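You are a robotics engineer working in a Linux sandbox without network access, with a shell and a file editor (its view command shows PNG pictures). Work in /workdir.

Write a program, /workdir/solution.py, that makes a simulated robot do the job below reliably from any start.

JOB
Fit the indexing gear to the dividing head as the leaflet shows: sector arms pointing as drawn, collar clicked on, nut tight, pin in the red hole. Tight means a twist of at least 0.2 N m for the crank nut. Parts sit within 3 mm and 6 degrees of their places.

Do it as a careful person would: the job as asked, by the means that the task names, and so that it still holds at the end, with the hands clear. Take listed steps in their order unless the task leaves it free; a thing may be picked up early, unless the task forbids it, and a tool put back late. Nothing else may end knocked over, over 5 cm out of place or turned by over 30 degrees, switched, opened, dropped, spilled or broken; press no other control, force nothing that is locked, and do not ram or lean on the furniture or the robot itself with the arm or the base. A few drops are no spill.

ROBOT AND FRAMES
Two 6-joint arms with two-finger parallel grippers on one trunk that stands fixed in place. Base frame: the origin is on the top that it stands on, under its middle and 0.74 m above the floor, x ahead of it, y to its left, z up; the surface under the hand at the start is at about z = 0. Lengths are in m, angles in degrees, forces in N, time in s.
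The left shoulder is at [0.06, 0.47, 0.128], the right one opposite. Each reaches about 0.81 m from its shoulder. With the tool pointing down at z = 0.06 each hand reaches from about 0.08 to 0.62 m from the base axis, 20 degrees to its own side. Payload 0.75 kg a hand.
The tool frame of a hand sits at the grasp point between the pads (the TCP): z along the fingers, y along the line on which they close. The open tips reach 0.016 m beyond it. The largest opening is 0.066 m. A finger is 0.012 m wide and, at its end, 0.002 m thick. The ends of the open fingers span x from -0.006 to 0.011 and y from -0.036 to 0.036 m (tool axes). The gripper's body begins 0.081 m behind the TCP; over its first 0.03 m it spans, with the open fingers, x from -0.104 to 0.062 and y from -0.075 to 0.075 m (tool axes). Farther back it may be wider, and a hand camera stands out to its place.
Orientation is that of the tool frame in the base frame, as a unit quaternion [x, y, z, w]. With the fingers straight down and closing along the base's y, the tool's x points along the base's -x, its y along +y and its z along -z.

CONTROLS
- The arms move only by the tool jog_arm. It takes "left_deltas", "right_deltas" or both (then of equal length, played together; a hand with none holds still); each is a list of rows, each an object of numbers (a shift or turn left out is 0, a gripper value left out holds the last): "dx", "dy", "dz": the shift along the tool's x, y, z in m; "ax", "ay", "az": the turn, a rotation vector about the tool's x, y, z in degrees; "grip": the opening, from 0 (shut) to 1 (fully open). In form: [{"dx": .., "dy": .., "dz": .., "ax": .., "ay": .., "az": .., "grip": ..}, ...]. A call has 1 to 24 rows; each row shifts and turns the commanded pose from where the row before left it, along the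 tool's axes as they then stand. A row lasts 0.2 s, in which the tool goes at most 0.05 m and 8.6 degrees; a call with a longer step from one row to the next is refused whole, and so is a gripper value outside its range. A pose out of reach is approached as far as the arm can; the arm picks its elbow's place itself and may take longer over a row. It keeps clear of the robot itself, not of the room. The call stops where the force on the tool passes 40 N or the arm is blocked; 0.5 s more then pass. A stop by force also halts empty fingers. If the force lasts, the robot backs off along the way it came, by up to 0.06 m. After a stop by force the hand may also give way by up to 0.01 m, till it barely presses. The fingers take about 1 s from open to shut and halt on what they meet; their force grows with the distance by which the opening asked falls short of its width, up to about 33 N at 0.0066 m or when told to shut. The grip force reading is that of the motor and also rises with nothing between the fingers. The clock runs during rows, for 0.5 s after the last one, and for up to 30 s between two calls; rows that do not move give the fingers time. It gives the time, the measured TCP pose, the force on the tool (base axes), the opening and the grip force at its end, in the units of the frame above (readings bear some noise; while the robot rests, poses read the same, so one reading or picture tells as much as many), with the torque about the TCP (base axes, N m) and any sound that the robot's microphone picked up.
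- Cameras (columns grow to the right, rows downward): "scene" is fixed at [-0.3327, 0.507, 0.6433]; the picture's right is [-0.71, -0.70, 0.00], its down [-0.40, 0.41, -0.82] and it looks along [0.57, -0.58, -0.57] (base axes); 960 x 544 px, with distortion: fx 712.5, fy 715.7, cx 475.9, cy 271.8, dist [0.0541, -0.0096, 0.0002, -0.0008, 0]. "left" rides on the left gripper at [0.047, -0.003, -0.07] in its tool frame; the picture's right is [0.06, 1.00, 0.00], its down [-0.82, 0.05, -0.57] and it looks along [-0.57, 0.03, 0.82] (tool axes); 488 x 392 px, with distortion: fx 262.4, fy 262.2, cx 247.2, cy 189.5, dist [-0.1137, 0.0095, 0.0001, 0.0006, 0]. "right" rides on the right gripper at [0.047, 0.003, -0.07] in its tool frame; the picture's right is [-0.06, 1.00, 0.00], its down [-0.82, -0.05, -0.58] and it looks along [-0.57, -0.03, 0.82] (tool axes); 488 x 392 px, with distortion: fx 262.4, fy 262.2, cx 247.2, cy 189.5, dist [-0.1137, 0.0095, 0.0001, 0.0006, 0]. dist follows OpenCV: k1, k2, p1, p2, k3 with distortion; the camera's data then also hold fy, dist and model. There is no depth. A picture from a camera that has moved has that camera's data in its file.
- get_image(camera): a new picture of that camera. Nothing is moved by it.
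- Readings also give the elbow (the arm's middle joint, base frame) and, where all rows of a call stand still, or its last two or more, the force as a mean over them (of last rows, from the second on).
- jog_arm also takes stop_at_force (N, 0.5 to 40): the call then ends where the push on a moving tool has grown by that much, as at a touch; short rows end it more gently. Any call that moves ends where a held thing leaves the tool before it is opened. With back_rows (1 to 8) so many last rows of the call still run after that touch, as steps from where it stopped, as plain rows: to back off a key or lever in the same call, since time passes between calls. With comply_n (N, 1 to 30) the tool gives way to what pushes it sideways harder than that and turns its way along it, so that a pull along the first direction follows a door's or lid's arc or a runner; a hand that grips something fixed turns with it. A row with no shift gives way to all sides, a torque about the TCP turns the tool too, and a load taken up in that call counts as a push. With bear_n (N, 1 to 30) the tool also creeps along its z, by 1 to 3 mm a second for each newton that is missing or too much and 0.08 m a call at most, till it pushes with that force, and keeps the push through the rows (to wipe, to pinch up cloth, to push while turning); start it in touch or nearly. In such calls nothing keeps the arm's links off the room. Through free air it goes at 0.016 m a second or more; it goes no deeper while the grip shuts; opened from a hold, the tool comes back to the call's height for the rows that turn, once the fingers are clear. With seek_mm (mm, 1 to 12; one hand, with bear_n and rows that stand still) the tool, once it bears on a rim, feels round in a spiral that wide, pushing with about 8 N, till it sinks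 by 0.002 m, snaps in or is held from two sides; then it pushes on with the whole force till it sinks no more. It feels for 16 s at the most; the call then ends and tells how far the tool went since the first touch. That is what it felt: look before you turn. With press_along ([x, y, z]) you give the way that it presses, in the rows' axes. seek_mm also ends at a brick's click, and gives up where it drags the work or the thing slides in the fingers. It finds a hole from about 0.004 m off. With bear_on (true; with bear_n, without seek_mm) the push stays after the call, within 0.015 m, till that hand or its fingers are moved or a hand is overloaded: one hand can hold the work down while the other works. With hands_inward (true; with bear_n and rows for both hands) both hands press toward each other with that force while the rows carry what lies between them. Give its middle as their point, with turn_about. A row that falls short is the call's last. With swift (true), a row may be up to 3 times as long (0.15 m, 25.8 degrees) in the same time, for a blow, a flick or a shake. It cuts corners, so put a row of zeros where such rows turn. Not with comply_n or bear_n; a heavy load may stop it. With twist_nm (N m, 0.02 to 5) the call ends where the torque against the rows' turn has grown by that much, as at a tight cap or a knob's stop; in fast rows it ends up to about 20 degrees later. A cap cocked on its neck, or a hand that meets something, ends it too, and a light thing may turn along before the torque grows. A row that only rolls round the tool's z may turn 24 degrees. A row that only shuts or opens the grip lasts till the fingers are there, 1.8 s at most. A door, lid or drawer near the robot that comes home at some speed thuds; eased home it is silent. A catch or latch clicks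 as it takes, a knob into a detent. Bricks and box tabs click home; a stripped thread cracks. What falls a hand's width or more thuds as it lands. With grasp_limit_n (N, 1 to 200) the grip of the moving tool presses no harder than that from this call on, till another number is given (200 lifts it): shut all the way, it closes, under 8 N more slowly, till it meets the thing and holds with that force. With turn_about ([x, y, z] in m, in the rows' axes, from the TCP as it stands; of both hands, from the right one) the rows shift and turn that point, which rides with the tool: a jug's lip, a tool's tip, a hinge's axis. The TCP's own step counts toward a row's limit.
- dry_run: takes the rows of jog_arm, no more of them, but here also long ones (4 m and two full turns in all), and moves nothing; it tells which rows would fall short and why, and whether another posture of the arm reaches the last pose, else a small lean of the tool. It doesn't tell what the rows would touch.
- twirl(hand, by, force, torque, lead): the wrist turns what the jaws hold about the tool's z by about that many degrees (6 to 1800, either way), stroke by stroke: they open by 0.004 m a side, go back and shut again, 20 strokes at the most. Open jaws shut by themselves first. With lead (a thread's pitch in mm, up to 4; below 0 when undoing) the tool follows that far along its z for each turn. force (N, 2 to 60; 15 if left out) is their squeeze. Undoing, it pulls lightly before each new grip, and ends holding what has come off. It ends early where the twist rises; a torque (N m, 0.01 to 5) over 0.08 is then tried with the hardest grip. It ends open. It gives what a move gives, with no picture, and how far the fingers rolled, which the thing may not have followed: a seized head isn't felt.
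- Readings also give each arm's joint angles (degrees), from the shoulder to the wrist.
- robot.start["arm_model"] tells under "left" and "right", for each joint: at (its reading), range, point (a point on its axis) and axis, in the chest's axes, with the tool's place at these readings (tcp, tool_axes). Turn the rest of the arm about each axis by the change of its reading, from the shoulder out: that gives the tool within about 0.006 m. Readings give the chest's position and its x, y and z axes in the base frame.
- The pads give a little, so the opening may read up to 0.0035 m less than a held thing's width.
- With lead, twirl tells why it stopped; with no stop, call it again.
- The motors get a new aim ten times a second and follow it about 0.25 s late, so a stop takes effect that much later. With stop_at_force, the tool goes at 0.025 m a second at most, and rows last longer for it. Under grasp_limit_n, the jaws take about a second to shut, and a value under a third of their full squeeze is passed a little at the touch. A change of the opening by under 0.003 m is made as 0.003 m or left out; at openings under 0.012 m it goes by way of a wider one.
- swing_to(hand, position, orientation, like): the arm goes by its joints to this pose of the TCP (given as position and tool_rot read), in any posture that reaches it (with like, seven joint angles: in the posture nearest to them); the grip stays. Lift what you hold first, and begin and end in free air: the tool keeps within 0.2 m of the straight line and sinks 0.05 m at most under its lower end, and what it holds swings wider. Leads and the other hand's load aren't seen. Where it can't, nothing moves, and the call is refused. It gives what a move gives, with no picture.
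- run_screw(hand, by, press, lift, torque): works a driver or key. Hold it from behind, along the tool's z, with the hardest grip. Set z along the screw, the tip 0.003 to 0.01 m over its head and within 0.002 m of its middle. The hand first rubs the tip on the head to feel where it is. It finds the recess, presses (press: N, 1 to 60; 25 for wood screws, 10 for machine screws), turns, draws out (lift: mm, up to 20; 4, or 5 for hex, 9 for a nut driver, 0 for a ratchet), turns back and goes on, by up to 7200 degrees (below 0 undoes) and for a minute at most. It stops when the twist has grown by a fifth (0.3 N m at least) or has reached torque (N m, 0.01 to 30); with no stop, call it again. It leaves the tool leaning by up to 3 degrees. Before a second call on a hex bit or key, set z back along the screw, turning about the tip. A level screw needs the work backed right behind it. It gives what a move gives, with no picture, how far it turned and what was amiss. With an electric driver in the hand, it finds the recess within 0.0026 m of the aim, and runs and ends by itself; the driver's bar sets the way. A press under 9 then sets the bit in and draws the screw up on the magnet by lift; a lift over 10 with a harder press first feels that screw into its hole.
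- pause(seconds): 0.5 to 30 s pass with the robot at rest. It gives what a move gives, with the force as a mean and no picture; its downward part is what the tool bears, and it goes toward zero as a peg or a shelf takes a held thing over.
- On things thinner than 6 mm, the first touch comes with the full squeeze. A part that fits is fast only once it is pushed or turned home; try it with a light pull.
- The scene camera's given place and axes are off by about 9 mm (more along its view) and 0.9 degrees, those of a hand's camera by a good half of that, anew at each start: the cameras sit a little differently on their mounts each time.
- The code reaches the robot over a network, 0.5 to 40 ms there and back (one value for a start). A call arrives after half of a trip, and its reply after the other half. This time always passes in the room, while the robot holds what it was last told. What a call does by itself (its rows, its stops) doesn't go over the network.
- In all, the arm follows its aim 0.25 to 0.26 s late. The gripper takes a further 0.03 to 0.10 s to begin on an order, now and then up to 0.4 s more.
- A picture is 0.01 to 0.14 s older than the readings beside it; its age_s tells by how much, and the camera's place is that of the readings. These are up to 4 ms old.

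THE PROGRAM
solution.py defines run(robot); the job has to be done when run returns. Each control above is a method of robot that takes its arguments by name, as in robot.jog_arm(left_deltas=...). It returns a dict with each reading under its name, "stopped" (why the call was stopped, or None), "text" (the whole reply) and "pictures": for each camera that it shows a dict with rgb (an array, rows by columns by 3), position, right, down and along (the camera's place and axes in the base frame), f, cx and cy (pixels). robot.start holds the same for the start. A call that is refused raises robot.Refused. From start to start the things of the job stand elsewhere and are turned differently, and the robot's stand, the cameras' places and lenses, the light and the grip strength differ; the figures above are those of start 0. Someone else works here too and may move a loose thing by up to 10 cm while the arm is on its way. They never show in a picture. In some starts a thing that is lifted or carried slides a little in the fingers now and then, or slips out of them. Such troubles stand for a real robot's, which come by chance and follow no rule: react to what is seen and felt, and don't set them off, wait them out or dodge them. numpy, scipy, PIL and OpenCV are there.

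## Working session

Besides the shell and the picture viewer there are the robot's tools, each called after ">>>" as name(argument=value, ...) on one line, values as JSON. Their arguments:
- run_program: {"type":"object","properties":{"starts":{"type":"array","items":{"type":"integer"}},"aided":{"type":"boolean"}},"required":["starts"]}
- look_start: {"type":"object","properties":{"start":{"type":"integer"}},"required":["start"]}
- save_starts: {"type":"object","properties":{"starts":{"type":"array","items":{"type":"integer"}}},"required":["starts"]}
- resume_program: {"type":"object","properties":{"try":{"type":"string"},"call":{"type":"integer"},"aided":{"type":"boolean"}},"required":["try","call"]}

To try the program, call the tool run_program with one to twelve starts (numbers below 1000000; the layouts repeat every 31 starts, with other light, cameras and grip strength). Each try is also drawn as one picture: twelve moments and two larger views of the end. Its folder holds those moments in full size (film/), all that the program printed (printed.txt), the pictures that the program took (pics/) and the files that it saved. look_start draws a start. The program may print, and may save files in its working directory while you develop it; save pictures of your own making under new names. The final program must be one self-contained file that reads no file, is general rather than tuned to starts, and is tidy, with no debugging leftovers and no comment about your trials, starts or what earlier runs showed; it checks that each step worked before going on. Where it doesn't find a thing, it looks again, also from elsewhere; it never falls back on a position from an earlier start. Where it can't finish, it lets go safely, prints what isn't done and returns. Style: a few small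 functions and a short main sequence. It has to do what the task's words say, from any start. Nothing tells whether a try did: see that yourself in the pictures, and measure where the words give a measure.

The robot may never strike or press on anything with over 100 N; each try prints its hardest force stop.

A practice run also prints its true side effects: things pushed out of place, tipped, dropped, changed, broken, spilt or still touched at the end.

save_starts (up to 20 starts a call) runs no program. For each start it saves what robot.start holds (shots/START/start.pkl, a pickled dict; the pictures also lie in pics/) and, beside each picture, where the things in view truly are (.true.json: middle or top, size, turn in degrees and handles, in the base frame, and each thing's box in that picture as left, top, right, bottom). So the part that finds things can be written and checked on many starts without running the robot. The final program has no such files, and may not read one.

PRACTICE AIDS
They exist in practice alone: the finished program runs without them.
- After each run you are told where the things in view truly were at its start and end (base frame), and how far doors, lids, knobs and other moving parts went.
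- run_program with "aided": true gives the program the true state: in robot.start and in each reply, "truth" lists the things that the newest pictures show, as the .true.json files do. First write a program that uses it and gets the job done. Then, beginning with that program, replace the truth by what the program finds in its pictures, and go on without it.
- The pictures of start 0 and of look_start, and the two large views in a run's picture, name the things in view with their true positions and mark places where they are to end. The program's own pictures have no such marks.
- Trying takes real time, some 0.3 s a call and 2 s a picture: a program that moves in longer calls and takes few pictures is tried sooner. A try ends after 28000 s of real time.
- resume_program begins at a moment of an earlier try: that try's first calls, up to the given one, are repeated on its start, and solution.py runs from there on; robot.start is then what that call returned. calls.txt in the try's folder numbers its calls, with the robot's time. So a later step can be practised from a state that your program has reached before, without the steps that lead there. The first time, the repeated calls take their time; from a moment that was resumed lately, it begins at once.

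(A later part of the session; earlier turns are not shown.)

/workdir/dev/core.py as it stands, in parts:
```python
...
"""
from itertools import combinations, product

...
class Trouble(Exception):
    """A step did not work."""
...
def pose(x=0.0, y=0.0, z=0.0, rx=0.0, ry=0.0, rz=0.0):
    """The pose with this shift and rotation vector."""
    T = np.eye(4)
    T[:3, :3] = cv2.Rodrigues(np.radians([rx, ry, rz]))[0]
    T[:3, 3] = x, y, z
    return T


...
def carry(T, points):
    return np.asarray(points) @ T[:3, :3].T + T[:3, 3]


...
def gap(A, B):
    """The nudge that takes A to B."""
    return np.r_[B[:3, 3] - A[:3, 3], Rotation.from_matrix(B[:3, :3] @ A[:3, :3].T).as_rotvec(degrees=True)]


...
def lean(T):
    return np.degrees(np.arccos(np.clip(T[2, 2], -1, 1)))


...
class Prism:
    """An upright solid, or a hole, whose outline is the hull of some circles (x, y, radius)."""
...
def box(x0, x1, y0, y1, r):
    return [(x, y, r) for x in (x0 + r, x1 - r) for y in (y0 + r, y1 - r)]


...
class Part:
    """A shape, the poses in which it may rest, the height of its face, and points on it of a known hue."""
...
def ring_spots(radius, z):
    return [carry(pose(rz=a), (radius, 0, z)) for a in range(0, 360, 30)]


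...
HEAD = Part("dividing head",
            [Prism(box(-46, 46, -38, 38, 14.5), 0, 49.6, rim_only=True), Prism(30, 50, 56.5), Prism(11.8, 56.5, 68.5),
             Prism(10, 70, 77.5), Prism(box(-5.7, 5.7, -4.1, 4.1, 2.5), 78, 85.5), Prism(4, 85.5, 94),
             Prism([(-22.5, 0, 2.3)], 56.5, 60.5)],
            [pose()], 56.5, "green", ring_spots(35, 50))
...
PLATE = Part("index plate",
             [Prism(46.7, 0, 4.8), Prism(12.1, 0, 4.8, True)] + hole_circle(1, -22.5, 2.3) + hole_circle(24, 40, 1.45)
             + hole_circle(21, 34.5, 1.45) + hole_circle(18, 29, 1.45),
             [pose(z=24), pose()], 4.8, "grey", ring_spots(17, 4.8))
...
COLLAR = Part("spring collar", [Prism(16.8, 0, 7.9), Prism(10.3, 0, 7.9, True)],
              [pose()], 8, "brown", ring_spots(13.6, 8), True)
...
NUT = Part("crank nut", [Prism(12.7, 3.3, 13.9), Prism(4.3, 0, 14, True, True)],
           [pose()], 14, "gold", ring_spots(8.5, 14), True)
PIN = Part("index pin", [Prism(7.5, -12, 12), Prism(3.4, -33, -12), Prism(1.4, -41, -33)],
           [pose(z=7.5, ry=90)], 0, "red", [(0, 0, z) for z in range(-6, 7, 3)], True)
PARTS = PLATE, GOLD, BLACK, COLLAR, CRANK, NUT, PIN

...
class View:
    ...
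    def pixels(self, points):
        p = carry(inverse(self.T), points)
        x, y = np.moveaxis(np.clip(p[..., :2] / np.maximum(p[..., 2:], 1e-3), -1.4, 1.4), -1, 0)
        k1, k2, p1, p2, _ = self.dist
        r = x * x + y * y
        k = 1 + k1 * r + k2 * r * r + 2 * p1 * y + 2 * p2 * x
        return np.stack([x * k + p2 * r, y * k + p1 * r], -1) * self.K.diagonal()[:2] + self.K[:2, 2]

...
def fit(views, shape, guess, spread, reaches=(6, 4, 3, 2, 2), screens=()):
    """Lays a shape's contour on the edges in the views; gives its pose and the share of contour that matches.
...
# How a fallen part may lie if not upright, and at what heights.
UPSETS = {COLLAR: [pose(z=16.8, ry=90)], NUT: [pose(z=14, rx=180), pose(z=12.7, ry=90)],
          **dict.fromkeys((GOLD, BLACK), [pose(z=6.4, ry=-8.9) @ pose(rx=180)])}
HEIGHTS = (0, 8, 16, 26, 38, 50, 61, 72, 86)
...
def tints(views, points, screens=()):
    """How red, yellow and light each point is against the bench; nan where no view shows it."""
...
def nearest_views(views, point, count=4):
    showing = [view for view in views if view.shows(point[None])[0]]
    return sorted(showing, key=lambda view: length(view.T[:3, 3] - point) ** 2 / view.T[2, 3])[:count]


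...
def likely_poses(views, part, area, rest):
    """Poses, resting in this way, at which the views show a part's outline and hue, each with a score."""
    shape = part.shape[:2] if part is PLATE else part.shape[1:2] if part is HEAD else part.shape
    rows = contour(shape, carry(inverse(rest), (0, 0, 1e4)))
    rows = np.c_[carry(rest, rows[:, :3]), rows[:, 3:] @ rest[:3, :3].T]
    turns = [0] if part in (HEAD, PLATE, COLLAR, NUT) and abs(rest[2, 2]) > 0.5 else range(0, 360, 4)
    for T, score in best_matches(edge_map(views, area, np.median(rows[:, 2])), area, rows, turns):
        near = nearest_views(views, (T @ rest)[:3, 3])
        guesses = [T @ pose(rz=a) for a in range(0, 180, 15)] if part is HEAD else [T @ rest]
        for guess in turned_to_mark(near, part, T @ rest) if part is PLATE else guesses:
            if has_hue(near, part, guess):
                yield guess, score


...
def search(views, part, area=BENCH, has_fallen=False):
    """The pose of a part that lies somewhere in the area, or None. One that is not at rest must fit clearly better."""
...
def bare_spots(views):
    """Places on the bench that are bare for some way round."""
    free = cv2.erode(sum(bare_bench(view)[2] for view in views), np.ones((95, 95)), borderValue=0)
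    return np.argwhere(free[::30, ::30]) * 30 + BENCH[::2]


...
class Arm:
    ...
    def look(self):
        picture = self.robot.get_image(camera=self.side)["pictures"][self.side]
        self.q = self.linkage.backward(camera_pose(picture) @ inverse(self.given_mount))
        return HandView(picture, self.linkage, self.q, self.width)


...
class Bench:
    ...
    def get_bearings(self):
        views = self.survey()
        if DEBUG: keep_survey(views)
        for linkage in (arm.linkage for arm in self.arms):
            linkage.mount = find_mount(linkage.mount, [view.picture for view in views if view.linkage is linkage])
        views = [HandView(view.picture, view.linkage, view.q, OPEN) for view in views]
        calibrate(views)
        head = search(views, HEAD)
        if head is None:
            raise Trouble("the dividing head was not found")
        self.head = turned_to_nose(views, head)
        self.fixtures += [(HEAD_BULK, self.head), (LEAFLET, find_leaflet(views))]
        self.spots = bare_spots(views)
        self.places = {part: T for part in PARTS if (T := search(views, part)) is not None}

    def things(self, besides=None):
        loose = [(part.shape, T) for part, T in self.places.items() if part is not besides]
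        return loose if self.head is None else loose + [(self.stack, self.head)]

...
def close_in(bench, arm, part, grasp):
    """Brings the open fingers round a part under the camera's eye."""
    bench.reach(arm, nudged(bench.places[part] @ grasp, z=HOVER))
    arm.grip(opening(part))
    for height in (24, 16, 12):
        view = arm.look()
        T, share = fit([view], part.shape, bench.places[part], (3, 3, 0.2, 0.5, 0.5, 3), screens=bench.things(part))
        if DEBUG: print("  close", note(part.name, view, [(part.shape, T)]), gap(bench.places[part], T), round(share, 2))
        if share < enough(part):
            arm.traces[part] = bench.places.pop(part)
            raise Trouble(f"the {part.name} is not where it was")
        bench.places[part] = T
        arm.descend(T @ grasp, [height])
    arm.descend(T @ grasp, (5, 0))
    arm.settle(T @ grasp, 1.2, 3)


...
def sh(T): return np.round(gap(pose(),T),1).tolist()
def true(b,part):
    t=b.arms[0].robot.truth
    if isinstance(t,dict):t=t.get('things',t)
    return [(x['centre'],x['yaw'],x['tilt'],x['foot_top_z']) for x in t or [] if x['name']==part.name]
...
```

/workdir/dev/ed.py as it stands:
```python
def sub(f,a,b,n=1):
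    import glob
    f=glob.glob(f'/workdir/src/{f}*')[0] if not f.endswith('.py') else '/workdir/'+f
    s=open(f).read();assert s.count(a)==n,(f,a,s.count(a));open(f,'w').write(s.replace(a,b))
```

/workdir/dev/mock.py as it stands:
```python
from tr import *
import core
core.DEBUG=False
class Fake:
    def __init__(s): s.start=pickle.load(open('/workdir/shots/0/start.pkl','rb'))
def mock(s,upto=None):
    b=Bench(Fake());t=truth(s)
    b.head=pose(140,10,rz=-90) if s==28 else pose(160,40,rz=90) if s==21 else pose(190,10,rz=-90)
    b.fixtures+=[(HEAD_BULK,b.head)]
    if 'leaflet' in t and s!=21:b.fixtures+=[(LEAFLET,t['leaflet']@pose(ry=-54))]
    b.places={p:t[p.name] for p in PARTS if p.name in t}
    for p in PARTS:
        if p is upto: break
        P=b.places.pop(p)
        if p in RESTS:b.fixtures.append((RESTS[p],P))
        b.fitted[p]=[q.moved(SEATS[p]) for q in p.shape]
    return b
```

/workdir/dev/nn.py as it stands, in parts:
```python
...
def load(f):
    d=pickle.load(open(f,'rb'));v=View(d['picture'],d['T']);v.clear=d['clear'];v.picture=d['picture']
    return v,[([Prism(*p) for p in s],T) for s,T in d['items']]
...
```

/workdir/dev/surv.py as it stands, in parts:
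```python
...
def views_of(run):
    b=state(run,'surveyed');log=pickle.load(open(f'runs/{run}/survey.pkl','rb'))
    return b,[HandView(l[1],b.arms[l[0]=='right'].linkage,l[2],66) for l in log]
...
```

```bash
cd /workdir && cat src/75_fit.py src/90_main.py; cat dev/drop.py dev/m1.py dev/final.sh dev/k.sh
```

```text
# ---------------------------------------------------------------- looking at the spindle

STUD_TOP = 95
TWIST = 0.22


def find_head(bench, view, screen):
    """The head's pose in a view; only the plate's holes tell its height and lean better than the arm does."""
    spread = (2, 2, 1, 0.3, 0.3, 1) if PLATE in bench.fitted else (2, 2, 0.04, 0.02, 0.02, 0.2)
    T, share = fit([view], bench.stack, bench.head, spread, screens=[screen])
    if DEBUG: print("  head", gap(bench.head, T), round(share, 2))
    return T if share > 0.5 else bench.head


def sight(bench, arm):
    """Measures the held part and the dividing head in one picture."""
    view = arm.look()
    weigh_up(arm, view)
    bench.head = find_head(bench, view, (arm.part.shape, arm.tips @ arm.held))
    if DEBUG: print("  sight", note("sight", view, [(bench.stack, bench.head), (arm.part.shape, arm.tips @ arm.held)], carry(bench.head, (0, 0, 75))))


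def views_of_seat(bench, arm, part):
    """Two pictures of a part's seat from different sides, placed by what they show of the head."""
    height = max(STUD_TOP, SEATS[part][2, 3] + 20, *(prism.top for prism in bench.stack)) + 16
    arm.rise(max(height - arm.tips[2, 3], 0))
    arm.grip(OPEN)
    poses, views = [bench.head @ down(*SEATS[part][:2, 3] / 2, height, a) for a in TURNS], []
    for _ in range(2):
        bench.go(arm, bench.easiest(arm, poses, OPEN))
        poses = [T for T in poses if abs(gap(arm.tips, T)[5]) > 125]
        views.append(arm.look())
    if part is not PLATE:
        heads = [find_head(bench, view, (part.shape, bench.head @ SEATS[part])) for view in views]
        bench.head, views[1].T = heads[0], heads[0] @ inverse(heads[1]) @ views[1].T
    return views


def inspect(bench, arm, part):
    """The pose of a part on the spindle, from its seat; None if it is not on. Once seated, it can only turn."""
    def evidence(T, share):
        return (share - 0.4) * np.sqrt(sum(len(visible_contour(view, part.shape, T, screens)) for view in views))

    views, seat, screens = views_of_seat(bench, arm, part), bench.head @ SEATS[part], [(bench.stack, bench.head)]
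    loose = 0.01 if part in bench.askew else 1
    spread = (0.7, 0.7, 3 * loose, 4 * loose, 4 * loose, 0.01 if part.is_round else 4)
    guesses = [seat @ pose(z=z) for z in np.arange(0, (RIMS[part][0] + 3) * loose, 3.5)]
    if part is PLATE:
        guesses = [fit(views, part.shape[:1], T, spread, (10, 6, 4, 2))[0] for T in guesses]
    if part in MARKS:
        guesses = [turned for T in guesses for turned in turned_to_mark(views, part, T, screens)]
    if part is CRANK:
        guesses = [T @ pose(rz=a) for T in guesses for a in np.arange(0, 360 * loose, 10)]
    found = [fit(views, part.shape, T, spread, screens=screens) for T in guesses if has_hue(views, part, T)]
    found = [(T, share) for T, share in found if share > 0.55 and has_hue(views, part, T)]
    if DEBUG: T, share = max(found, key=lambda match: evidence(*match), default=(seat, 0)); print("  inspect", part.name, [note("inspect", view, [(part.shape, T), screens[0]]) for view in views], sh(inverse(seat) @ T), round(share, 2), alltrue(bench))
    return inverse(seat) @ max(found, key=lambda match: evidence(*match))[0] if found else None


def is_level(off):
    return length(off[:2, 3]) < 3 and abs(off[2, 3]) < 2 and lean(off) < 5


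# ---------------------------------------------------------------- putting parts on

def bring_over(bench, arm, turns=(0,), askew=0):
    """Carries the held part to just over its place, in the easiest of turns; gives the tips' pose that seats it."""
    height = RIMS[arm.part][0]
    weigh_up(arm, arm.look())
    seat = max((pose(rz=askew) @ SEATS[arm.part] @ pose(rz=a) for a in turns),
               key=lambda seat: bench.ease(arm, nudged(bench.head @ seat @ inverse(arm.held), z=45), arm.width + 8))
    aside = pose(-12, 1.6 * arm.held[1, 3])
    bench.go(arm, nudged(bench.head @ seat @ inverse(arm.held) @ aside, z=height + 14))
    sight(bench, arm)
    goal = bench.head @ seat @ inverse(arm.held)
    arm.descend(goal, (height + 9, height + 5))
    arm.settle(nudged(goal, z=height + 3), 0.8, 5)
    return goal


def round_spindle(bench, T, turn):
    return bench.head @ pose(rz=turn) @ inverse(bench.head) @ T


def thread(arm, goal, rim, pecks=10):
    """Feels the held part past a rim, with light touches that spread out round the aim."""
    for k in range(pecks):
        spot = nudged(goal, *carry(pose(rz=137.5 * k), (0.4 * np.sqrt(k), 0, rim)))
        arm.step(nudged(spot, z=3), 3)
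        arm.settle(nudged(spot, z=2), 0.8, 3)
        arm.descend(spot, (-2, -6))
        if DEBUG: print("   peck", k, rim, gap(goal, arm.tips)[:3])
        if arm.tips[2, 3] < spot[2, 3] - 2:
            break


def put_on_plate(bench, arm):
    arm.descend(bring_over(bench, arm), (35, 28.5))
    arm.let_go(3.5)


def put_on_sector(bench, arm):
    arm.descend(bring_over(bench, arm), (22, 14, 9, 4, 0.5))
    if DEBUG: peek(bench, arm)
    arm.let_go(20)


def put_on_collar(bench, arm):
    clear_of_knobs = np.arange(0, 360, 90) - heading(inverse(arm.held))
    arm.descend(bring_over(bench, arm, clear_of_knobs), (20, 14, 11, 6, 1))
    if DEBUG: peek(bench, arm)
    arm.let_go(20)


def put_on_crank(bench, arm):
    goal = bring_over(bench, arm)
    for rim in RIMS[CRANK]:
        thread(arm, goal, rim)
    if DEBUG: peek(bench, arm)
    arm.let_go(20)


def put_on_nut(bench, arm):
    arm.descend(bring_over(bench, arm, TURNS), (10, 8, 6.5))
    if DEBUG: peek(bench, arm)
    arm.let_go(20)


def put_on_pin(bench, arm):
    """Feels the pin through the crank, which has some play on its flats, and then into the red hole."""
    goal = bring_over(bench, arm, TURNS, bench.askew[CRANK])
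    thread(arm, goal, RIMS[PIN][1])
    arm.descend(goal, [10])
    thread(arm, round_spindle(bench, goal, bench.askew[PLATE] - bench.askew[CRANK]), RIMS[PIN][2], 2)
    if DEBUG: peek(bench, arm)
    arm.let_go(14)
    arm.rise(65)


# ---------------------------------------------------------------- working parts home

def come_down(bench, arm, poses, width, heights=(12, 7, 3, 0)):
    """Brings the fingers, opened to a width, down to the easiest of some poses on the head."""
    goal = bench.easiest(arm, [bench.head @ T for T in poses], width)
    if DEBUG: print("  come down", round(bench.room(arm, goal, width), 1), round(180 - lean(goal)))
    if bench.room(arm, nudged(goal, z=4), width) < 0:
        raise Trouble("there is no room for the fingers")
    bench.go(arm, nudged(goal, z=max(STUD_TOP + 30 - goal[2, 3], 25)))
    arm.grip(width)
    arm.descend(goal, heights)
    return goal


def settle_plate(bench, arm, part, off):
    """With both fingertips on its face, presses the plate level, or turns its hole past the dowel."""
    face = (SEATS[part] @ off)[2, 3] + part.face
    if lean(off) > 8:
        across = np.degrees(np.arctan2(off[1, 2], off[0, 2])) + 90
        come_down(bench, arm, [down(0, 0, face - 3, across + a) for a in (0, 180)], OPEN, (20, 14, 9, 4, 0))
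        return
    by = -np.clip(heading(off) + np.copysign(10, heading(off)), -60, 60)
    start = come_down(bench, arm, [down(0, 0, face - 4, a - by / 2) for a in (0, 180)], OPEN, (16, 9, 0))
    arm.push(start, nudged(start, rz=by))


def settle_sector(bench, arm, part, off):
    """Leads a sector arm by its pointer to where it is to point; one that is caught is taken by its ring."""
    if not is_level(off):
        return jiggle(bench, arm, part, off)
    pointer = SEATS[part] @ pose(rz=heading(off)) @ pose(42)
    start = come_down(bench, arm, [pointer @ down(turn=a) @ T for a in (0, 180) for T in LEANS], 14)
    arm.grip(0)
    for turn in np.linspace(0, -heading(off), int(abs(heading(off)) / 10) + 2)[1:]:
        arm.step(round_spindle(bench, start, turn), 3)


def jiggle(bench, arm, part, off):
    """Takes hold of a part that is caught on a rim and feels it on down."""
    grasps = [down(0, 0, 2, a) for a in TURNS] if part is PIN else GRASPS[part]
    place = SEATS[part] @ pose(*off[:3, 3], rz=heading(off))
    start = come_down(bench, arm, [place @ grasp for grasp in grasps], WIDTHS[part] + 8)
    arm.grip(0)
    thread(arm, bench.head @ SEATS[part] @ inverse(bench.head @ place) @ start, RIMS[part][-1])


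def settle_collar(bench, arm, part, off):
    """Presses on the collar's face, harder each time, till it is heard to snap."""
    come_down(bench, arm, [down(0, 0, (SEATS[part] @ off)[2, 3] + part.face - 1, a) for a in TURNS], 25)
    for force in (12, 19, 24, 28, 30):
        arm.press(force)
        if arm.replies.rfind("snap") > arm.replies.rfind("heard: pop"):
            return True
    return False


def settle_crank(bench, arm, part, off):
    if off[2, 3] > 5 or abs(heading(off)) > 6:
        return jiggle(bench, arm, part, off)
    come_down(bench, arm, [down(0, 0, (SEATS[part] @ off)[2, 3] + part.face - 1, a) for a in (0, 180)], 16)
    arm.press(6)


def stroke(arm):
    """One stroke of the wrist with the nut in the fingers; tells whether the nut took the full twist."""
    if not arm.roll(-86, 2, twist_nm=TWIST):
        twists = [arm.twist]
        for _ in range(4):
            arm.roll(arm.aim[5] + 2.5)
            twists.append(arm.twist)
        if DEBUG: print("   twist", twists, round(arm.aim[5] - arm.q[5], 1), round(arm.tips[2, 3], 1))
        return max(twists) > TWIST
    for turn in range(-32, 131, 54):
        if arm.twist > 0.18 or not arm.roll(turn, 4, twist_nm=0.18):
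            if DEBUG: print("   seat", turn, arm.twist)
            break
    return False


def settle_nut(bench, arm, part, off):
    """Runs the nut down and tightens it; tells whether it is tight."""
    def centred(z):
        return bench.head @ down(0, 0, z, heading(inverse(bench.head) @ arm.tips) + 180) @ pose(TIP[0])

    arm.descend(centred(95), (24, 16, 8))
    for height in np.maximum(86 + off[2, 3] - np.arange(15), 89.5):
        arm.grip(42)
        arm.settle(centred(height), 3, 2)
        arm.roll(-130)
        arm.settle(centred(height), 0.9, 4)
        arm.relax()
        arm.grip(0)
        if abs(arm.width - WIDTHS[part]) > 4:
            return False
        if stroke(arm):
            return True
    return False


STEPS = {PLATE: (put_on_plate, settle_plate), GOLD: (put_on_sector, settle_sector), BLACK: (put_on_sector, settle_sector),
         COLLAR: (put_on_collar, settle_collar), CRANK: (put_on_crank, settle_crank), NUT: (put_on_nut, settle_nut),
         PIN: (put_on_pin, jiggle)}


def work_home(bench, part):
    """Looks at a part on the spindle and works at it till it is seated; false if it isn't on or won't go home."""
    arm, is_fast, off = bench.busy, part not in (COLLAR, NUT), pose()
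    for tries_left in range(2 if part is COLLAR else 7, -1, -1):
        try:
            off = inspect(bench, arm, part)
            if off is None:
                return False
            if is_fast and is_level(off) and abs(heading(off)) < (5 if part is CRANK else 3):
                add_to_stack(bench, part, off)
                return True
            if tries_left and STEPS[part][1](bench, arm, part, off):
                is_fast = True
        except Trouble as trouble:
            print(trouble)
        arm.let_go(10)
    if part not in bench.askew:
        # It is to be taken off again. A collar that does not click lies upside down.
        bench.places[part] = bench.head @ SEATS[part] @ off @ (OVERTURNED if part is COLLAR else pose())
    return False


def add_to_stack(bench, part, off):
    place = SEATS[part] @ pose(rz=heading(off))
    if part is PLATE:
        bench.head = bench.head @ SEATS[part] @ off @ inverse(place)
    bench.fitted[part], bench.askew[part] = [prism.moved(place) for prism in part.shape], heading(off)


def topmost(bench, part):
    """The part itself, or another one that lies on it."""
    return next((other for other, T in bench.places.items()
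                 if not is_at_rest(other, T) and length(gap(T, bench.places[part])[:2]) < 60), part)


def fit_part(bench, part):
    """Takes a part and puts it on; whenever something goes wrong, goes on from wherever the part then is."""
    for _ in range(16):
        try:
            put_away(bench, bench.busy)
            trace = bench.busy.traces.get(part)
            if part not in bench.places and trace is not None and length(gap(bench.head, trace)[:2]) < 60:
                if work_home(bench, part):
                    return
            if part not in bench.places:
                look_for(bench, part)
            if take(bench, topmost(bench, part)):
                STEPS[part][0](bench, bench.busy)
        except Trouble as trouble:
            print(trouble)
    raise Trouble(f"the {part.name} could not be put on")


def check_again(bench, parts):
    """Sets parts right again if other work has turned them."""
    for part in parts:
        shape = bench.fitted.pop(part)
        if not work_home(bench, part):
            print(f"Not done: the {part.name} does not seem to point as it should.")
            bench.fitted[part] = shape


# ---------------------------------------------------------------- the job

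# Work on a part may turn these others, which are therefore looked at once more after it.
DISTURBS = {BLACK: [GOLD, BLACK], COLLAR: [GOLD, BLACK], NUT: [GOLD, BLACK, CRANK], PIN: [GOLD, BLACK]}


def withdraw(bench, arm):
    """Frees a hand and takes it away from the work."""
    try:
        put_away(bench, arm)
        bench.park(arm)
    except (Trouble, arm.robot.Refused) as trouble:
        print(trouble)


def run(robot):
    bench = Bench(robot)
    try:
        bench.get_bearings()
        for part in PARTS:
            fit_part(bench, part)
            check_again(bench, DISTURBS.get(part, []))
        print("The indexing gear is fitted.")
    except (Trouble, robot.Refused) as trouble:
        print(f"Not done, as {trouble}. Not fitted:", ", ".join(p.name for p in PARTS if p not in bench.fitted))
    for arm in bench.arms:
        withdraw(bench, arm)
_bo=bring_over;_done=set()
def bring_over(b,a,*x,**k):
    p=a.part
    if p.name.split()[-1] in DROP and p not in _done:
        _done.add(p);r=np.random.default_rng(int(abs(a.tips[0,3]*1e4))+SEED)
        f=r.uniform(*FRAC);xy=(1-f)*a.tips[:2,3]+f*b.head[:2,3]
        tilt=r.uniform(*TILT)
        T=b.easiest(a,[down(*xy,r.uniform(120,150),t,s*tilt) for t in TURNS for s in (1,-1)],a.width)
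        b.go(a,T);print('DROP',p.name,np.round(xy),round(tilt));a.let_go(8);a.grip(0)
        raise Trouble('dropped')
    return _bo(b,a,*x,**k)
def run(robot):
    if 'STATE' in globals(): b,more=restore(Spy(robot))
    else: b=Bench(Spy(robot));b.get_bearings();mark(b,'surveyed');more={}
    end='OK'
    try:
        for k,p in enumerate(STEPS):
            if k>=more.get('done',0):
                fit_part(b,p)
                check_again(b,{BLACK:[GOLD,BLACK],COLLAR:[GOLD,BLACK],NUT:[GOLD,BLACK,CRANK],PIN:[GOLD,BLACK]}.get(p,[]))
                mark(b,str(k+1),done=k+1)
        for a in b.arms: b.park(a)
    except Exception as t:
        import traceback;print(traceback.format_exc());end=repr(t)
    print(' '*3000);print(end)
cd /workdir; cat src/[0-9]*.py | grep -v -E '^\s*if DEBUG' | python3 -c "
import sys;s=sys.stdin.read().replace('\nDEBUG = True\n','');assert 'DEBUG' not in s;open('solution.py','w').write(s)"
python3 -m py_compile solution.py; awk 'length>120{print FILENAME": "FNR" too long"}' solution.py; wc -l solution.py
# compact trouble log: sh dev/k.sh RUN [from] [lines]
cd /workdir; W=300 sh dev/l.sh $1 "${2:-MARK s}" 2000 | grep -v -E "inspect|peek|peck 0|come down|^dropped|MARK|heard: snap|torque grew" | sed -E 's/(True|False) \[[^]]*\]/\1/; s/(lay down \[[^]]*\] [0-9]+ [0-9]+).*/\1/; s/,\[-?0[^]]*\]\)\]/)/; s/(index|spring) //g; s/crank nut/nut/' | cut -c1-${W:-130} | head -${3:-60}
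```

```bash
cd /workdir && ls shots/0 shots/0/pics && python3 - <<'E'
import json,glob,collections
names=collections.Counter()
for s in range(31):
    seen={}
    for f in glob.glob(f'shots/{s}/pics/*.true.json'):
        d=json.load(open(f))
        d=d if isinstance(d,list) else d.get('things',d)
        for t in d:
            seen[t['name']]=t
    for n in seen: names[n]+=1
    if s==0:
        for n,t in seen.items(): print(n,{k:v for k,v in t.items() if k not in('name','box')})
    b=[t for n,t in seen.items() if 'block' in n]
    print(s,[(t.get('middle') or t.get('top'),t.get('turn')) for t in b])
print(names)
E
cat dev/build.sh; cat dev/ed.py; ls dev
```

```text
shots/0:
pics
start.pkl

shots/0/pics:
000_left.json
000_left.png
000_left.true.json
000_right.json
000_right.png
000_right.true.json
000_scene.json
000_scene.png
000_scene.true.json
index plate {'centre': [0.275, 0.201, 0.027], 'size': [0.093, 0.093, 0.005], 'yaw': -17.0, 'tilt': 0, 'foot_top_z': [0.024, 0.029]}
gold sector arm {'centre': [0.323, -0.137, 0.022], 'size': [0.065, 0.038, 0.011], 'yaw': -106.0, 'tilt': 0, 'foot_top_z': [0.016, 0.027]}
black sector arm {'centre': [0.301, -0.214, 0.022], 'size': [0.065, 0.038, 0.011], 'yaw': -106.0, 'tilt': 0, 'foot_top_z': [0.016, 0.027]}
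index crank {'centre': [0.345, 0.005, 0.004], 'size': [0.062, 0.026, 0.008], 'yaw': 87.0, 'tilt': 0, 'foot_top_z': [0.0, 0.008]}
index pin {'centre': [0.107, -0.005, 0.008], 'size': [0.015, 0.015, 0.053], 'yaw': -148.0, 'tilt': 90, 'foot_top_z': [0.0, 0.015]}
spring collar {'centre': [0.175, 0.25, 0.004], 'size': [0.034, 0.034, 0.008], 'yaw': 20.0, 'tilt': 0, 'foot_top_z': [0.0, 0.008]}
crank nut {'centre': [0.08, 0.123, 0.007], 'size': [0.026, 0.026, 0.014], 'yaw': -113.0, 'tilt': 0, 'foot_top_z': [0.0, 0.014]}
arm rest {'centre': [0.313, -0.172, 0.008], 'size': [0.15, 0.034, 0.016], 'yaw': -106.0, 'tilt': 0, 'foot_top_z': [0.0, 0.016]}
disc rest {'centre': [0.275, 0.201, 0.012], 'size': [0.066, 0.056, 0.024], 'yaw': -52.0, 'tilt': 0, 'foot_top_z': [0.0, 0.024]}
leaflet {'centre': [0.522, 0.043, 0.133], 'size': [0.42, 0.193, 0.265], 'yaw': -88.0, 'tilt': 0, 'foot_top_z': [0.0, 0.265]}
pin block {'centre': [0.11, -0.3, 0.015], 'size': [0.05, 0.05, 0.03], 'yaw': -90.0, 'tilt': 0, 'foot_top_z': [0.0, 0.03]}
0 [(None, None)]
1 [(None, None)]
2 [(None, None)]
3 [(None, None)]
4 [(None, None)]
5 [(None, None)]
6 [(None, None)]
7 [(None, None)]
8 [(None, None)]
9 [(None, None)]
10 [(None, None)]
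11 [(None, None)]
12 [(None, None)]
13 [(None, None)]
14 [(None, None)]
15 [(None, None)]
16 [(None, None)]
17 [(None, None)]
18 [(None, None)]
19 [(None, None)]
20 [(None, None)]
21 [(None, None)]
22 [(None, None)]
23 [(None, None)]
24 [(None, None)]
25 [(None, None)]
26 [(None, None)]
27 [(None, None)]
28 [(None, None)]
29 [(None, None)]
30 [(None, None)]
Counter({'index plate': 31, 'gold sector arm': 31, 'black sector arm': 31, 'index pin': 31, 'spring collar': 31, 'crank nut': 31, 'disc rest': 31, 'pin block': 31, 'index crank': 30, 'arm rest': 30, 'leaflet': 30})
cd /workdir; cat src/[0-8]*.py dev/prelude.py > dev/core.py
if [ -n "$1" ]; then cat dev/core.py "$@" > solution.py; fi
def sub(f,a,b,n=1):
    import glob
    f=glob.glob(f'/workdir/src/{f}*')[0] if not f.endswith('.py') else '/workdir/'+f
    s=open(f).read();assert s.count(a)==n,(f,a,s.count(a));open(f,'w').write(s.replace(a,b))
a.png
b.png
build.sh
c.png
core.py
cov.py
crop.py
d.png
dims.py
drop.py
ed.py
end.py
errm.py
errm2.py
f2.py
f3.py
final.sh
fing.py
fric.py
geo.py
hand.py
headT.pkl
k.sh
kin.py
l.sh
lay.py
leaf.py
leaf2.py
lib0.py
list_truth.py
m0.png
m1.png
m1.py
m2.png
m2.py
m_probe.py
m_survey.py
mock.py
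mont.py
n.sh
nn.py
o1
o2
plan.py
post.py
prelude.py
res.sh
sfm.py
st.py
surv.py
t.py
t2.py
tr.py
v.py
wall.py
```

```bash
cd /workdir && python3 - <<'E'
import json,glob,collections
c=collections.Counter()
for s in range(31):
    seen={}
    for f in glob.glob(f'shots/{s}/pics/*.true.json'):
        d=json.load(open(f))
        d=d if isinstance(d,list) else d.get('things',d)
        for t in d: seen[t['name']]=t
    b=seen['pin block'];c[(tuple(b['centre']),b['yaw'])]+=1
print(c)
E
cat dev/prelude.py dev/surv.py dev/st.py dev/nn.py; ls runs | tail -20; ls runs/040_start29 | head -40
```

```text
Counter({((0.11, -0.3, 0.015), -90.0): 29, ((0.24, 0.35, 0.015), 90.0): 1, ((0.06, -0.3, 0.015), -90.0): 1})
np.set_printoptions(linewidth=200,suppress=True,precision=1)
def extra(reply):
    return ' | '.join(l for l in reply['text'].split('\n') if not l.startswith(('left_','right_','chest','time_s','left joints','right joints','stops so far')))
import pickle
def keep_survey(views): pickle.dump([('left' if v.linkage.shoulder[1]>0 else 'right',v.picture,v.q,v.linkage.mount) for v in views],open('survey.pkl','wb'))
NOTES=[]
def note(label,v,items,c=None,half=110):
    sc=240/half;u=v.pixels(items[0][1][:3,3] if c is None else np.array(c,float));x0,y0=int(u[0]-half),int(u[1]-half)
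    im=cv2.warpAffine(v.rgb,np.array([[sc,0,-x0*sc],[0,sc,-y0*sc]],float),(480,480),flags=cv2.INTER_CUBIC)
    im=(255*np.clip(im/max(np.percentile(im,99.7),1),0,1)**0.7).astype(np.uint8)
    for k,(shape,T) in enumerate(items):
        for p in v.pixels(carry(T,visible_contour(v,shape,T,items[:k]+items[k+1:])[:,:3])): cv2.circle(im,tuple(np.int32(np.round((p-(x0,y0))*sc)).tolist()),1,((0,255,255),(255,0,255),(0,255,0))[k],-1)
    im=np.ascontiguousarray(im[::-1,::-1,::-1]);cv2.putText(im,f'{len(NOTES)} {label}',(3,16),0,0.55,(0,255,255),1)
    cv2.imwrite('n%03d.jpg'%len(NOTES),im);NOTES.append(label)
    pickle.dump(dict(label=label,picture=v.picture,T=v.T,clear=v.clear,items=[([(p.circles,p.foot,p.top,p.hole,p.rim_only) for p in s],T) for s,T in items]),open('n%03d.pkl'%(len(NOTES)-1),'wb'))
    return len(NOTES)-1
class Spy:
    def __init__(s,r): s.r=r;s.start=r.start;s.Refused=r.Refused;s.n=0;s.truth=None
    def __getattr__(s,k):
        def f(**kw):
            o=getattr(s.r,k)(**kw);s.n+=1
            if o.get('truth'): s.truth=o['truth']
            if k!='get_image' and extra(o): print('   [%d %s]'%(s.n,k),extra(o)[:400])
            return o
        return f
def sh(T): return np.round(gap(pose(),T),1).tolist()
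def true(b,part):
    t=b.arms[0].robot.truth
    if isinstance(t,dict):t=t.get('things',t)
    return [(x['centre'],x['yaw'],x['tilt'],x['foot_top_z']) for x in t or [] if x['name']==part.name]
def mark(b,label,**more):
    st=dict(arms=[(a.given_mount,a.linkage.mount,a.linkage.errors,a.aim,a.sag,a.part and a.part.name,a.held) for a in b.arms],head=b.head,places={p.name:T for p,T in b.places.items()},
      fitted={k.name:[(p.circles,p.foot,p.top,p.hole,p.rim_only) for p in s] for k,s in b.fitted.items()},fixtures=[([(p.circles,p.foot,p.top,p.hole,p.rim_only) for p in s],T) for s,T in b.fixtures],n=b.arms[0].robot.n,more=more,busy=b.arms.index(b.busy),spots=b.spots,askew={p.name:a for p,a in b.askew.items()})
    pickle.dump(st,open(f'state_{label}.pkl','wb'));print('MARK',label,st['n'])
def restore(robot):
    st=pickle.loads(STATE);robot.n=st['n']
    robot.start=dict(robot.pause(seconds=0.5));robot.start['pictures']={h:dict(position=[0,0,0],right=[1,0,0],down=[0,1,0],along=[0,0,1]) for h in('left','right')}
    b=Bench(robot)
    for a,s in zip(b.arms,st['arms']): a.given_mount,a.linkage.mount,a.linkage.errors,a.aim,a.sag,n,a.held=s;a.part={p.name:p for p in PARTS}.get(n)
    b.head=st['head'];b.places={p:st['places'][p.name] for p in PARTS if p.name in st['places']};b.fitted={k:[Prism(*p) for p in st['fitted'][k.name]] for k in (HEAD,*PARTS) if k.name in st['fitted']} if 'fitted' in st else {HEAD:[Prism(*p) for p in st['stack']]};b.fixtures=[([Prism(*p) for p in s],T) for s,T in st['fixtures']]
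    b.askew={p:st['askew'][p.name] for p in PARTS if p.name in st.get('askew',{})}
    for a in b.arms: a.is_shut=a.part is not None
    b.busy=b.arms[st.get('busy',0)]
    b.spots=st.get('spots',np.array([(x,y) for x in(170,230) for y in(-150,130)]))
    return b,st['more']
def arm_low(a,h): return a.part is not None
def peek(b,a,label='peek'):
    v=a.look();print('  peek',note(label,v,[(a.part.shape,a.tips@a.held),(b.stack,b.head)]),sh(inverse(b.head@SEATS[a.part])@a.tips@a.held),true(b,a.part))
def alltrue(b):
    t=b.arms[0].robot.truth
    if isinstance(t,dict):t=t.get('things',t)
    return ' '.join('%s(%d,%d,%d|%d,%d)'%(x['name'].split()[0 if 'sector' in x['name'] else 1][:3],*[round(1000*c) for c in x['centre']],x['yaw'],x['tilt']) for x in t or [] if x['name'] in [p.name for p in PARTS] and x['centre'][2]>0.05)
def probe_twist(a):
    out=[]
    for t in (0.24,0.28,0.32,0.38):
        a.grip(36);a.roll(a.aim[5]-45);a.grip(0);f=a.robot.pause(seconds=0.5)[a.side+'_finger_force']
        out.append(not a.roll(a.aim[5]+44,2,twist_nm=t))
        if not out[-1]: break
    print('   probe',f,out)
def keep_views(b,part,views,last,place):
    k=len([n for n in NOTES if n=='found'])
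    ns=[note('found',v,[(part.shape,place)],half=70) for v in nearest_views(views,place[:3,3],2)] if place is not None else [note('found',views[0],[(part.shape,last)],half=240)]
    pickle.dump(dict(part=part.name,last=last,place=place,true=true(b,part),head=b.head,views=[(v.picture,v.T,v.clear) for v in views]),open('look%03d.pkl'%ns[0],'wb'))
    print('  found',part.name,ns,None if place is None else (np.round(place[:3,3]).tolist(),round(heading(place)),round(lean(place))),true(b,part))
from st import *
import sys,time
def views_of(run):
    b=state(run,'surveyed');log=pickle.load(open(f'runs/{run}/survey.pkl','rb'))
    return b,[HandView(l[1],b.arms[l[0]=='right'].linkage,l[2],66) for l in log]
if __name__=='__main__':
  for run in sys.argv[1:]:
    b,V=views_of(run);core.DEBUG=2;t=time.time()
    for p in PARTS: search(V,p)
    print(run,time.time()-t)
from mock import *
def state(run,label):
    st=pickle.load(open(f'/workdir/runs/{run}/state_{label}.pkl','rb'));b=Bench(Fake())
    for a,s in zip(b.arms,st['arms']): a.given_mount,a.linkage.mount,a.linkage.errors,a.aim,a.sag,n,a.held=s;a.q=a.aim
    b.head=st['head'];b.places={p:st['places'][p.name] for p in PARTS if p.name in st['places']};b.fitted={k:[Prism(*p) for p in st['fitted'][k.name]] for k in (HEAD,*PARTS) if k.name in st['fitted']};b.fixtures=[([Prism(*p) for p in s],T) for s,T in st['fixtures']]
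    b.askew={p:st['askew'][p.name] for p in PARTS if p.name in st.get('askew',{})};b.spots=st['spots']
    return b
from core import *
import core
def load(f):
    d=pickle.load(open(f,'rb'));v=View(d['picture'],d['T']);v.clear=d['clear'];v.picture=d['picture']
    return v,[([Prism(*p) for p in s],T) for s,T in d['items']]
def sh(T): return np.round(gap(pose(),T),1).tolist()
038_start13
038_start14
038_start15
038_start16
038_start17
038_start18
038_start19
038_start20
038_start21
038_start22
038_start23
039_start24
039_start25
039_start26
039_start27
039_start28
039_start29
040_start26
040_start29
tmp
calls.txt
film
film.png
look005.pkl
look007.pkl
look023.pkl
look025.pkl
look030.pkl
look032.pkl
look037.pkl
look039.pkl
look051.pkl
look053.pkl
look058.pkl
look060.pkl
look065.pkl
look067.pkl
look072.pkl
look074.pkl
look090.pkl
look092.pkl
look110.pkl
look112.pkl
look124.pkl
look126.pkl
look146.pkl
look147.pkl
look148.pkl
look149.pkl
look150.pkl
look151.pkl
look152.pkl
look153.pkl
look154.pkl
look155.pkl
look156.pkl
look157.pkl
look158.pkl
look159.pkl
look160.pkl
```

View /workdir/start0/pics/000_scene.png

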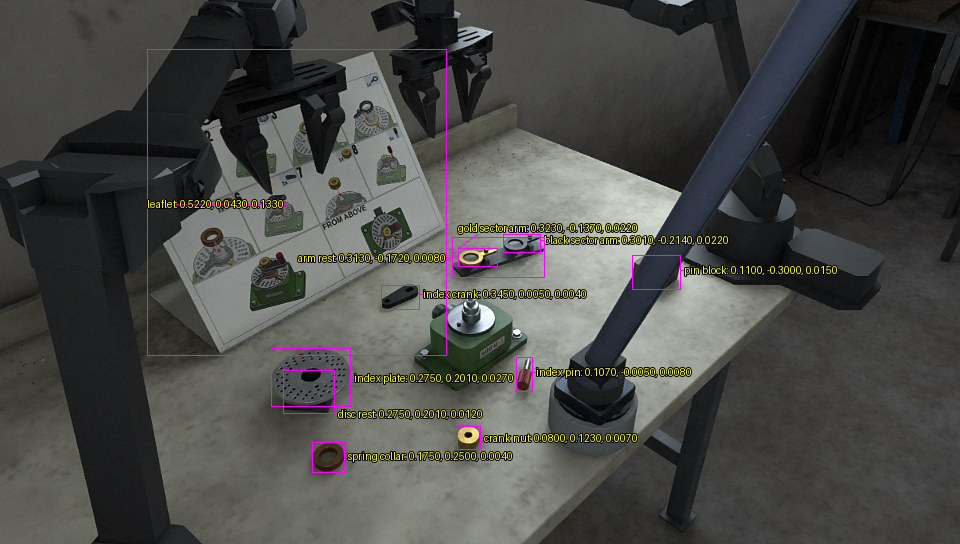

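```bash
cd /workdir && sh dev/build.sh && cat > /tmp/t.py <<'E'
from surv import *
ims=[]
for run in ['040_start29','038_start15','038_start20']:
    b,V=views_of(run)
    T=pose(110,-300,0);shape=[Prism(box(-25,25,-25,25,1),0,30)]
    near=nearest_views(V,T[:3,3]);T,s=fit(near,shape,T,(5,5,.1,.1,.1,3),(10,6,4,2))
    print(sh(T),s,np.round(np.nanmedian(tints(near,carry(T,ring_spots(18,30))),0),2).tolist())
    v=near[0];u=v.pixels(carry(T,(0,0,20))).astype(int)
    im=cv2.getRectSubPix(v.rgb,(130,130),tuple(map(float,u)));ims.append(cv2.resize(im,None,fx=2.5,fy=2.5))
cv2.imwrite('dev/a.png',np.hstack(ims)[...,::-1])
E
./py /tmp/t.py
```

```text
[111.8, -301.8, -0.2, 0.0, -0.0, -0.9] 0.9744058500914077 [0.09, 0.07, 0.74]
[105.1, -298.1, 0.0, 0.0, 0.0, -0.9] 0.8609271523178808 [0.08, 0.06, 0.77]
[113.0, -297.6, -0.0, 0.0, 0.1, -0.6] 0.926657263751763 [0.09, 0.07, 0.77]
```

View /workdir/dev/a.png

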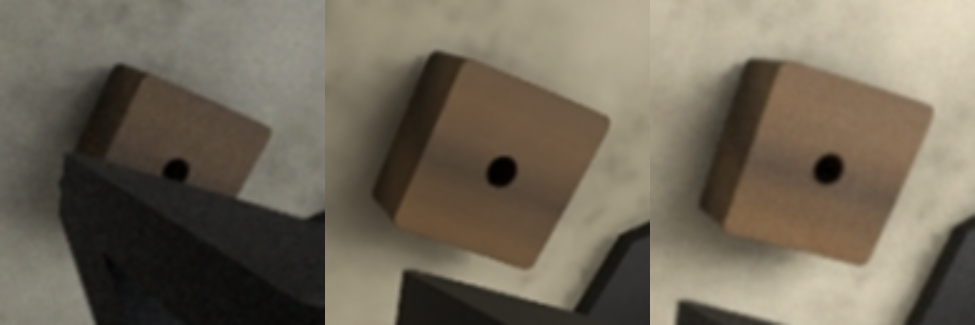

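```bash
cd /workdir && cat > /tmp/t.py <<'E'
from nn import *
import glob
def rect(v,T,z=7.8,sc=6):
    y,x=np.mgrid[-15:15:1/sc,-15:52:1/sc]
    px=v.pixels(carry(T,np.dstack([x,y,np.full(x.shape,z)])))
    im=cv2.remap(v.rgb,np.float32(px),None,cv2.INTER_CUBIC).astype(float)
    face=np.median(im[(abs(y)<5)&(x>12)&(x<30)])
    return np.uint8(np.clip(im/face*110,0,255))
rows=[]
for run in ['040_start26','040_start29','038_start15','038_start16','038_start18','038_start20']:
    fs=[f for f in sorted(glob.glob(f'runs/{run}/n*.pkl')) if pickle.load(open(f,'rb'))['label']=='index crank']
    print(run,[f[-7:-4] for f in fs])
    pick=[fs[0],fs[-3],fs[-1]] if run.startswith('040') else fs[:3]
    r=[]
    for f in pick:
        v,it=load(f);im=rect(v,it[0][1]);cv2.putText(im,run[-2:]+' '+f[-7:-4],(150,20),0,0.5,(255,255,0));r.append(im)
    rows.append(np.hstack(r))
cv2.imwrite('dev/a.png',np.vstack(rows)[...,::-1])
E
./py /tmp/t.py
```

```text
040_start26 ['094', '095', '096', '100', '101', '102', '103', '104', '105']
040_start29 ['107', '108', '109', '114', '115', '116']
038_start15 ['037', '038', '039']
038_start16 ['039', '040', '041', '042', '043', '044']
038_start18 ['037', '038', '039']
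038_start20 ['039', '040', '041', '042']
```

View /workdir/dev/a.png

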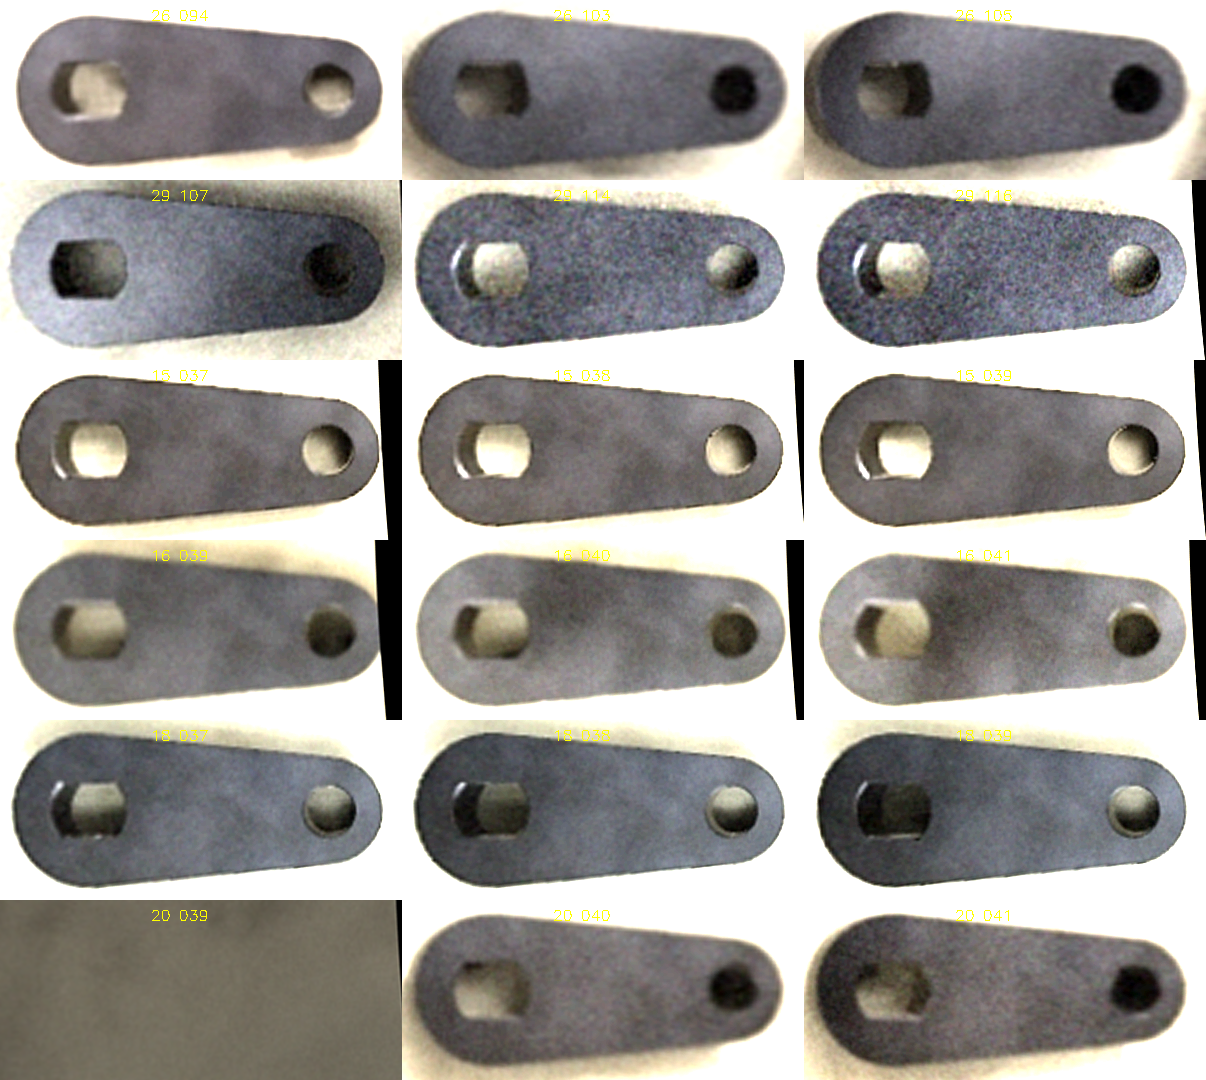

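```bash
cd /workdir && cp -r src src_040 && cat > /tmp/e.py <<'E'
from ed import sub
sub('25','''PARTS = PLATE,''','''BLOCK = Part("pin block", [Prism(box(-25, 25, -25, 25, 1), 0, 30)], [pose()], 30, "grey", ring_spots(18, 30))
PARTS = PLATE,''')
sub('35','''NUT: [pose(z=14, rx=180), pose(z=12.7, ry=90)],
          **dict''','''NUT: [pose(z=14, rx=180), pose(z=12.7, ry=90)],
          PIN: [pose(z=12, rx=180)], **dict''')
sub('35','''[0] if part in (HEAD, PLATE, COLLAR, NUT) and abs''','''[0] if (part.is_round or part in (HEAD, PLATE)) and abs''')
sub('60','''        self.spots = bare_spots(views)
''','''        self.fixtures += [(BLOCK.shape, T)] if (T := search(views, BLOCK)) is not None else []
        self.spots = bare_spots(views)
''')
sub('70','''    for height in (24, 16, 12):
        view = arm.look()
        T, share = fit([view], part.shape, bench.places[part], (3, 3, 0.2, 0.5, 0.5, 3), screens=bench.things(part))
''','''    spread = (3, 3, 0.2, 0.5, 0.5, 3) + np.array([0, 0, 2, 1, 1, 0]) * ((180 - lean(arm.tips)) / 50) ** 2
    for height in (24, 16, 12):
        view = arm.look()
        T, share = fit([view], part.shape, bench.places[part], spread, screens=bench.things(part))
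''')
sub('75','''    for _ in range(16):
        try:
            put_away''','''    troubles = Counter()
    for _ in range(16):
        try:
            put_away''')
sub('75','''        except Trouble as trouble:
            print(trouble)
    raise Trouble(f"the {part.name} could not be put on")''','''        except Trouble as trouble:
            print(trouble)
            troubles[str(trouble)] += 1
            if troubles[str(trouble)] > 4:
                break
    raise Trouble(f"the {part.name} could not be put on")''')
sub('10','''from itertools''','''from collections import Counter
from itertools''')
E
./py /tmp/e.py && sh dev/build.sh dev/m1.py && cat > /tmp/t.py <<'E'
from surv import *
for run in ['038_start%d'%k for k in (12,13,15,16,17,18,19,20,21,22,23)]+['040_start26','039_start28']:
    try: b,V=views_of(run)
    except Exception as e: print(run,e);continue
    t=time.time();T=search(V,BLOCK);print(run,None if T is None else np.round(gap(pose(),T)),round(time.time()-t,1))
E
./py /tmp/t.py
```

```text
038_start12 [ 109. -302.   -0.    0.    0.   -1.] 4.7
038_start13 [ 103. -301.   -0.    0.    0.   -1.] 4.3
038_start15 [ 105. -298.    0.    0.    0.   -1.] 4.3
038_start16 [ 106. -300.   -0.   -0.   -0.    0.] 4.6
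038_start17 [ 110. -300.   -1.    0.   -0.   -0.] 5.1
038_start18 [ 114. -299.   -0.    0.   -0.   -1.] 3.5
038_start19 [ 107. -300.   -0.    0.    0.   -1.] 3.6
038_start20 [ 113. -298.   -0.    0.    0.   -1.] 3.6
038_start21 [238. 352.  -0.   0.   0.   0.] 3.3
038_start22 [ 108. -298.   -0.    0.   -0.   -0.] 2.9
038_start23 [ 102. -299.   -1.    0.   -0.   -1.] 4.2
040_start26 [ 109. -300.   -0.    0.   -0.   -1.] 4.8
039_start28 [  54. -300.   -0.    0.    0.   -1.] 4.3
```

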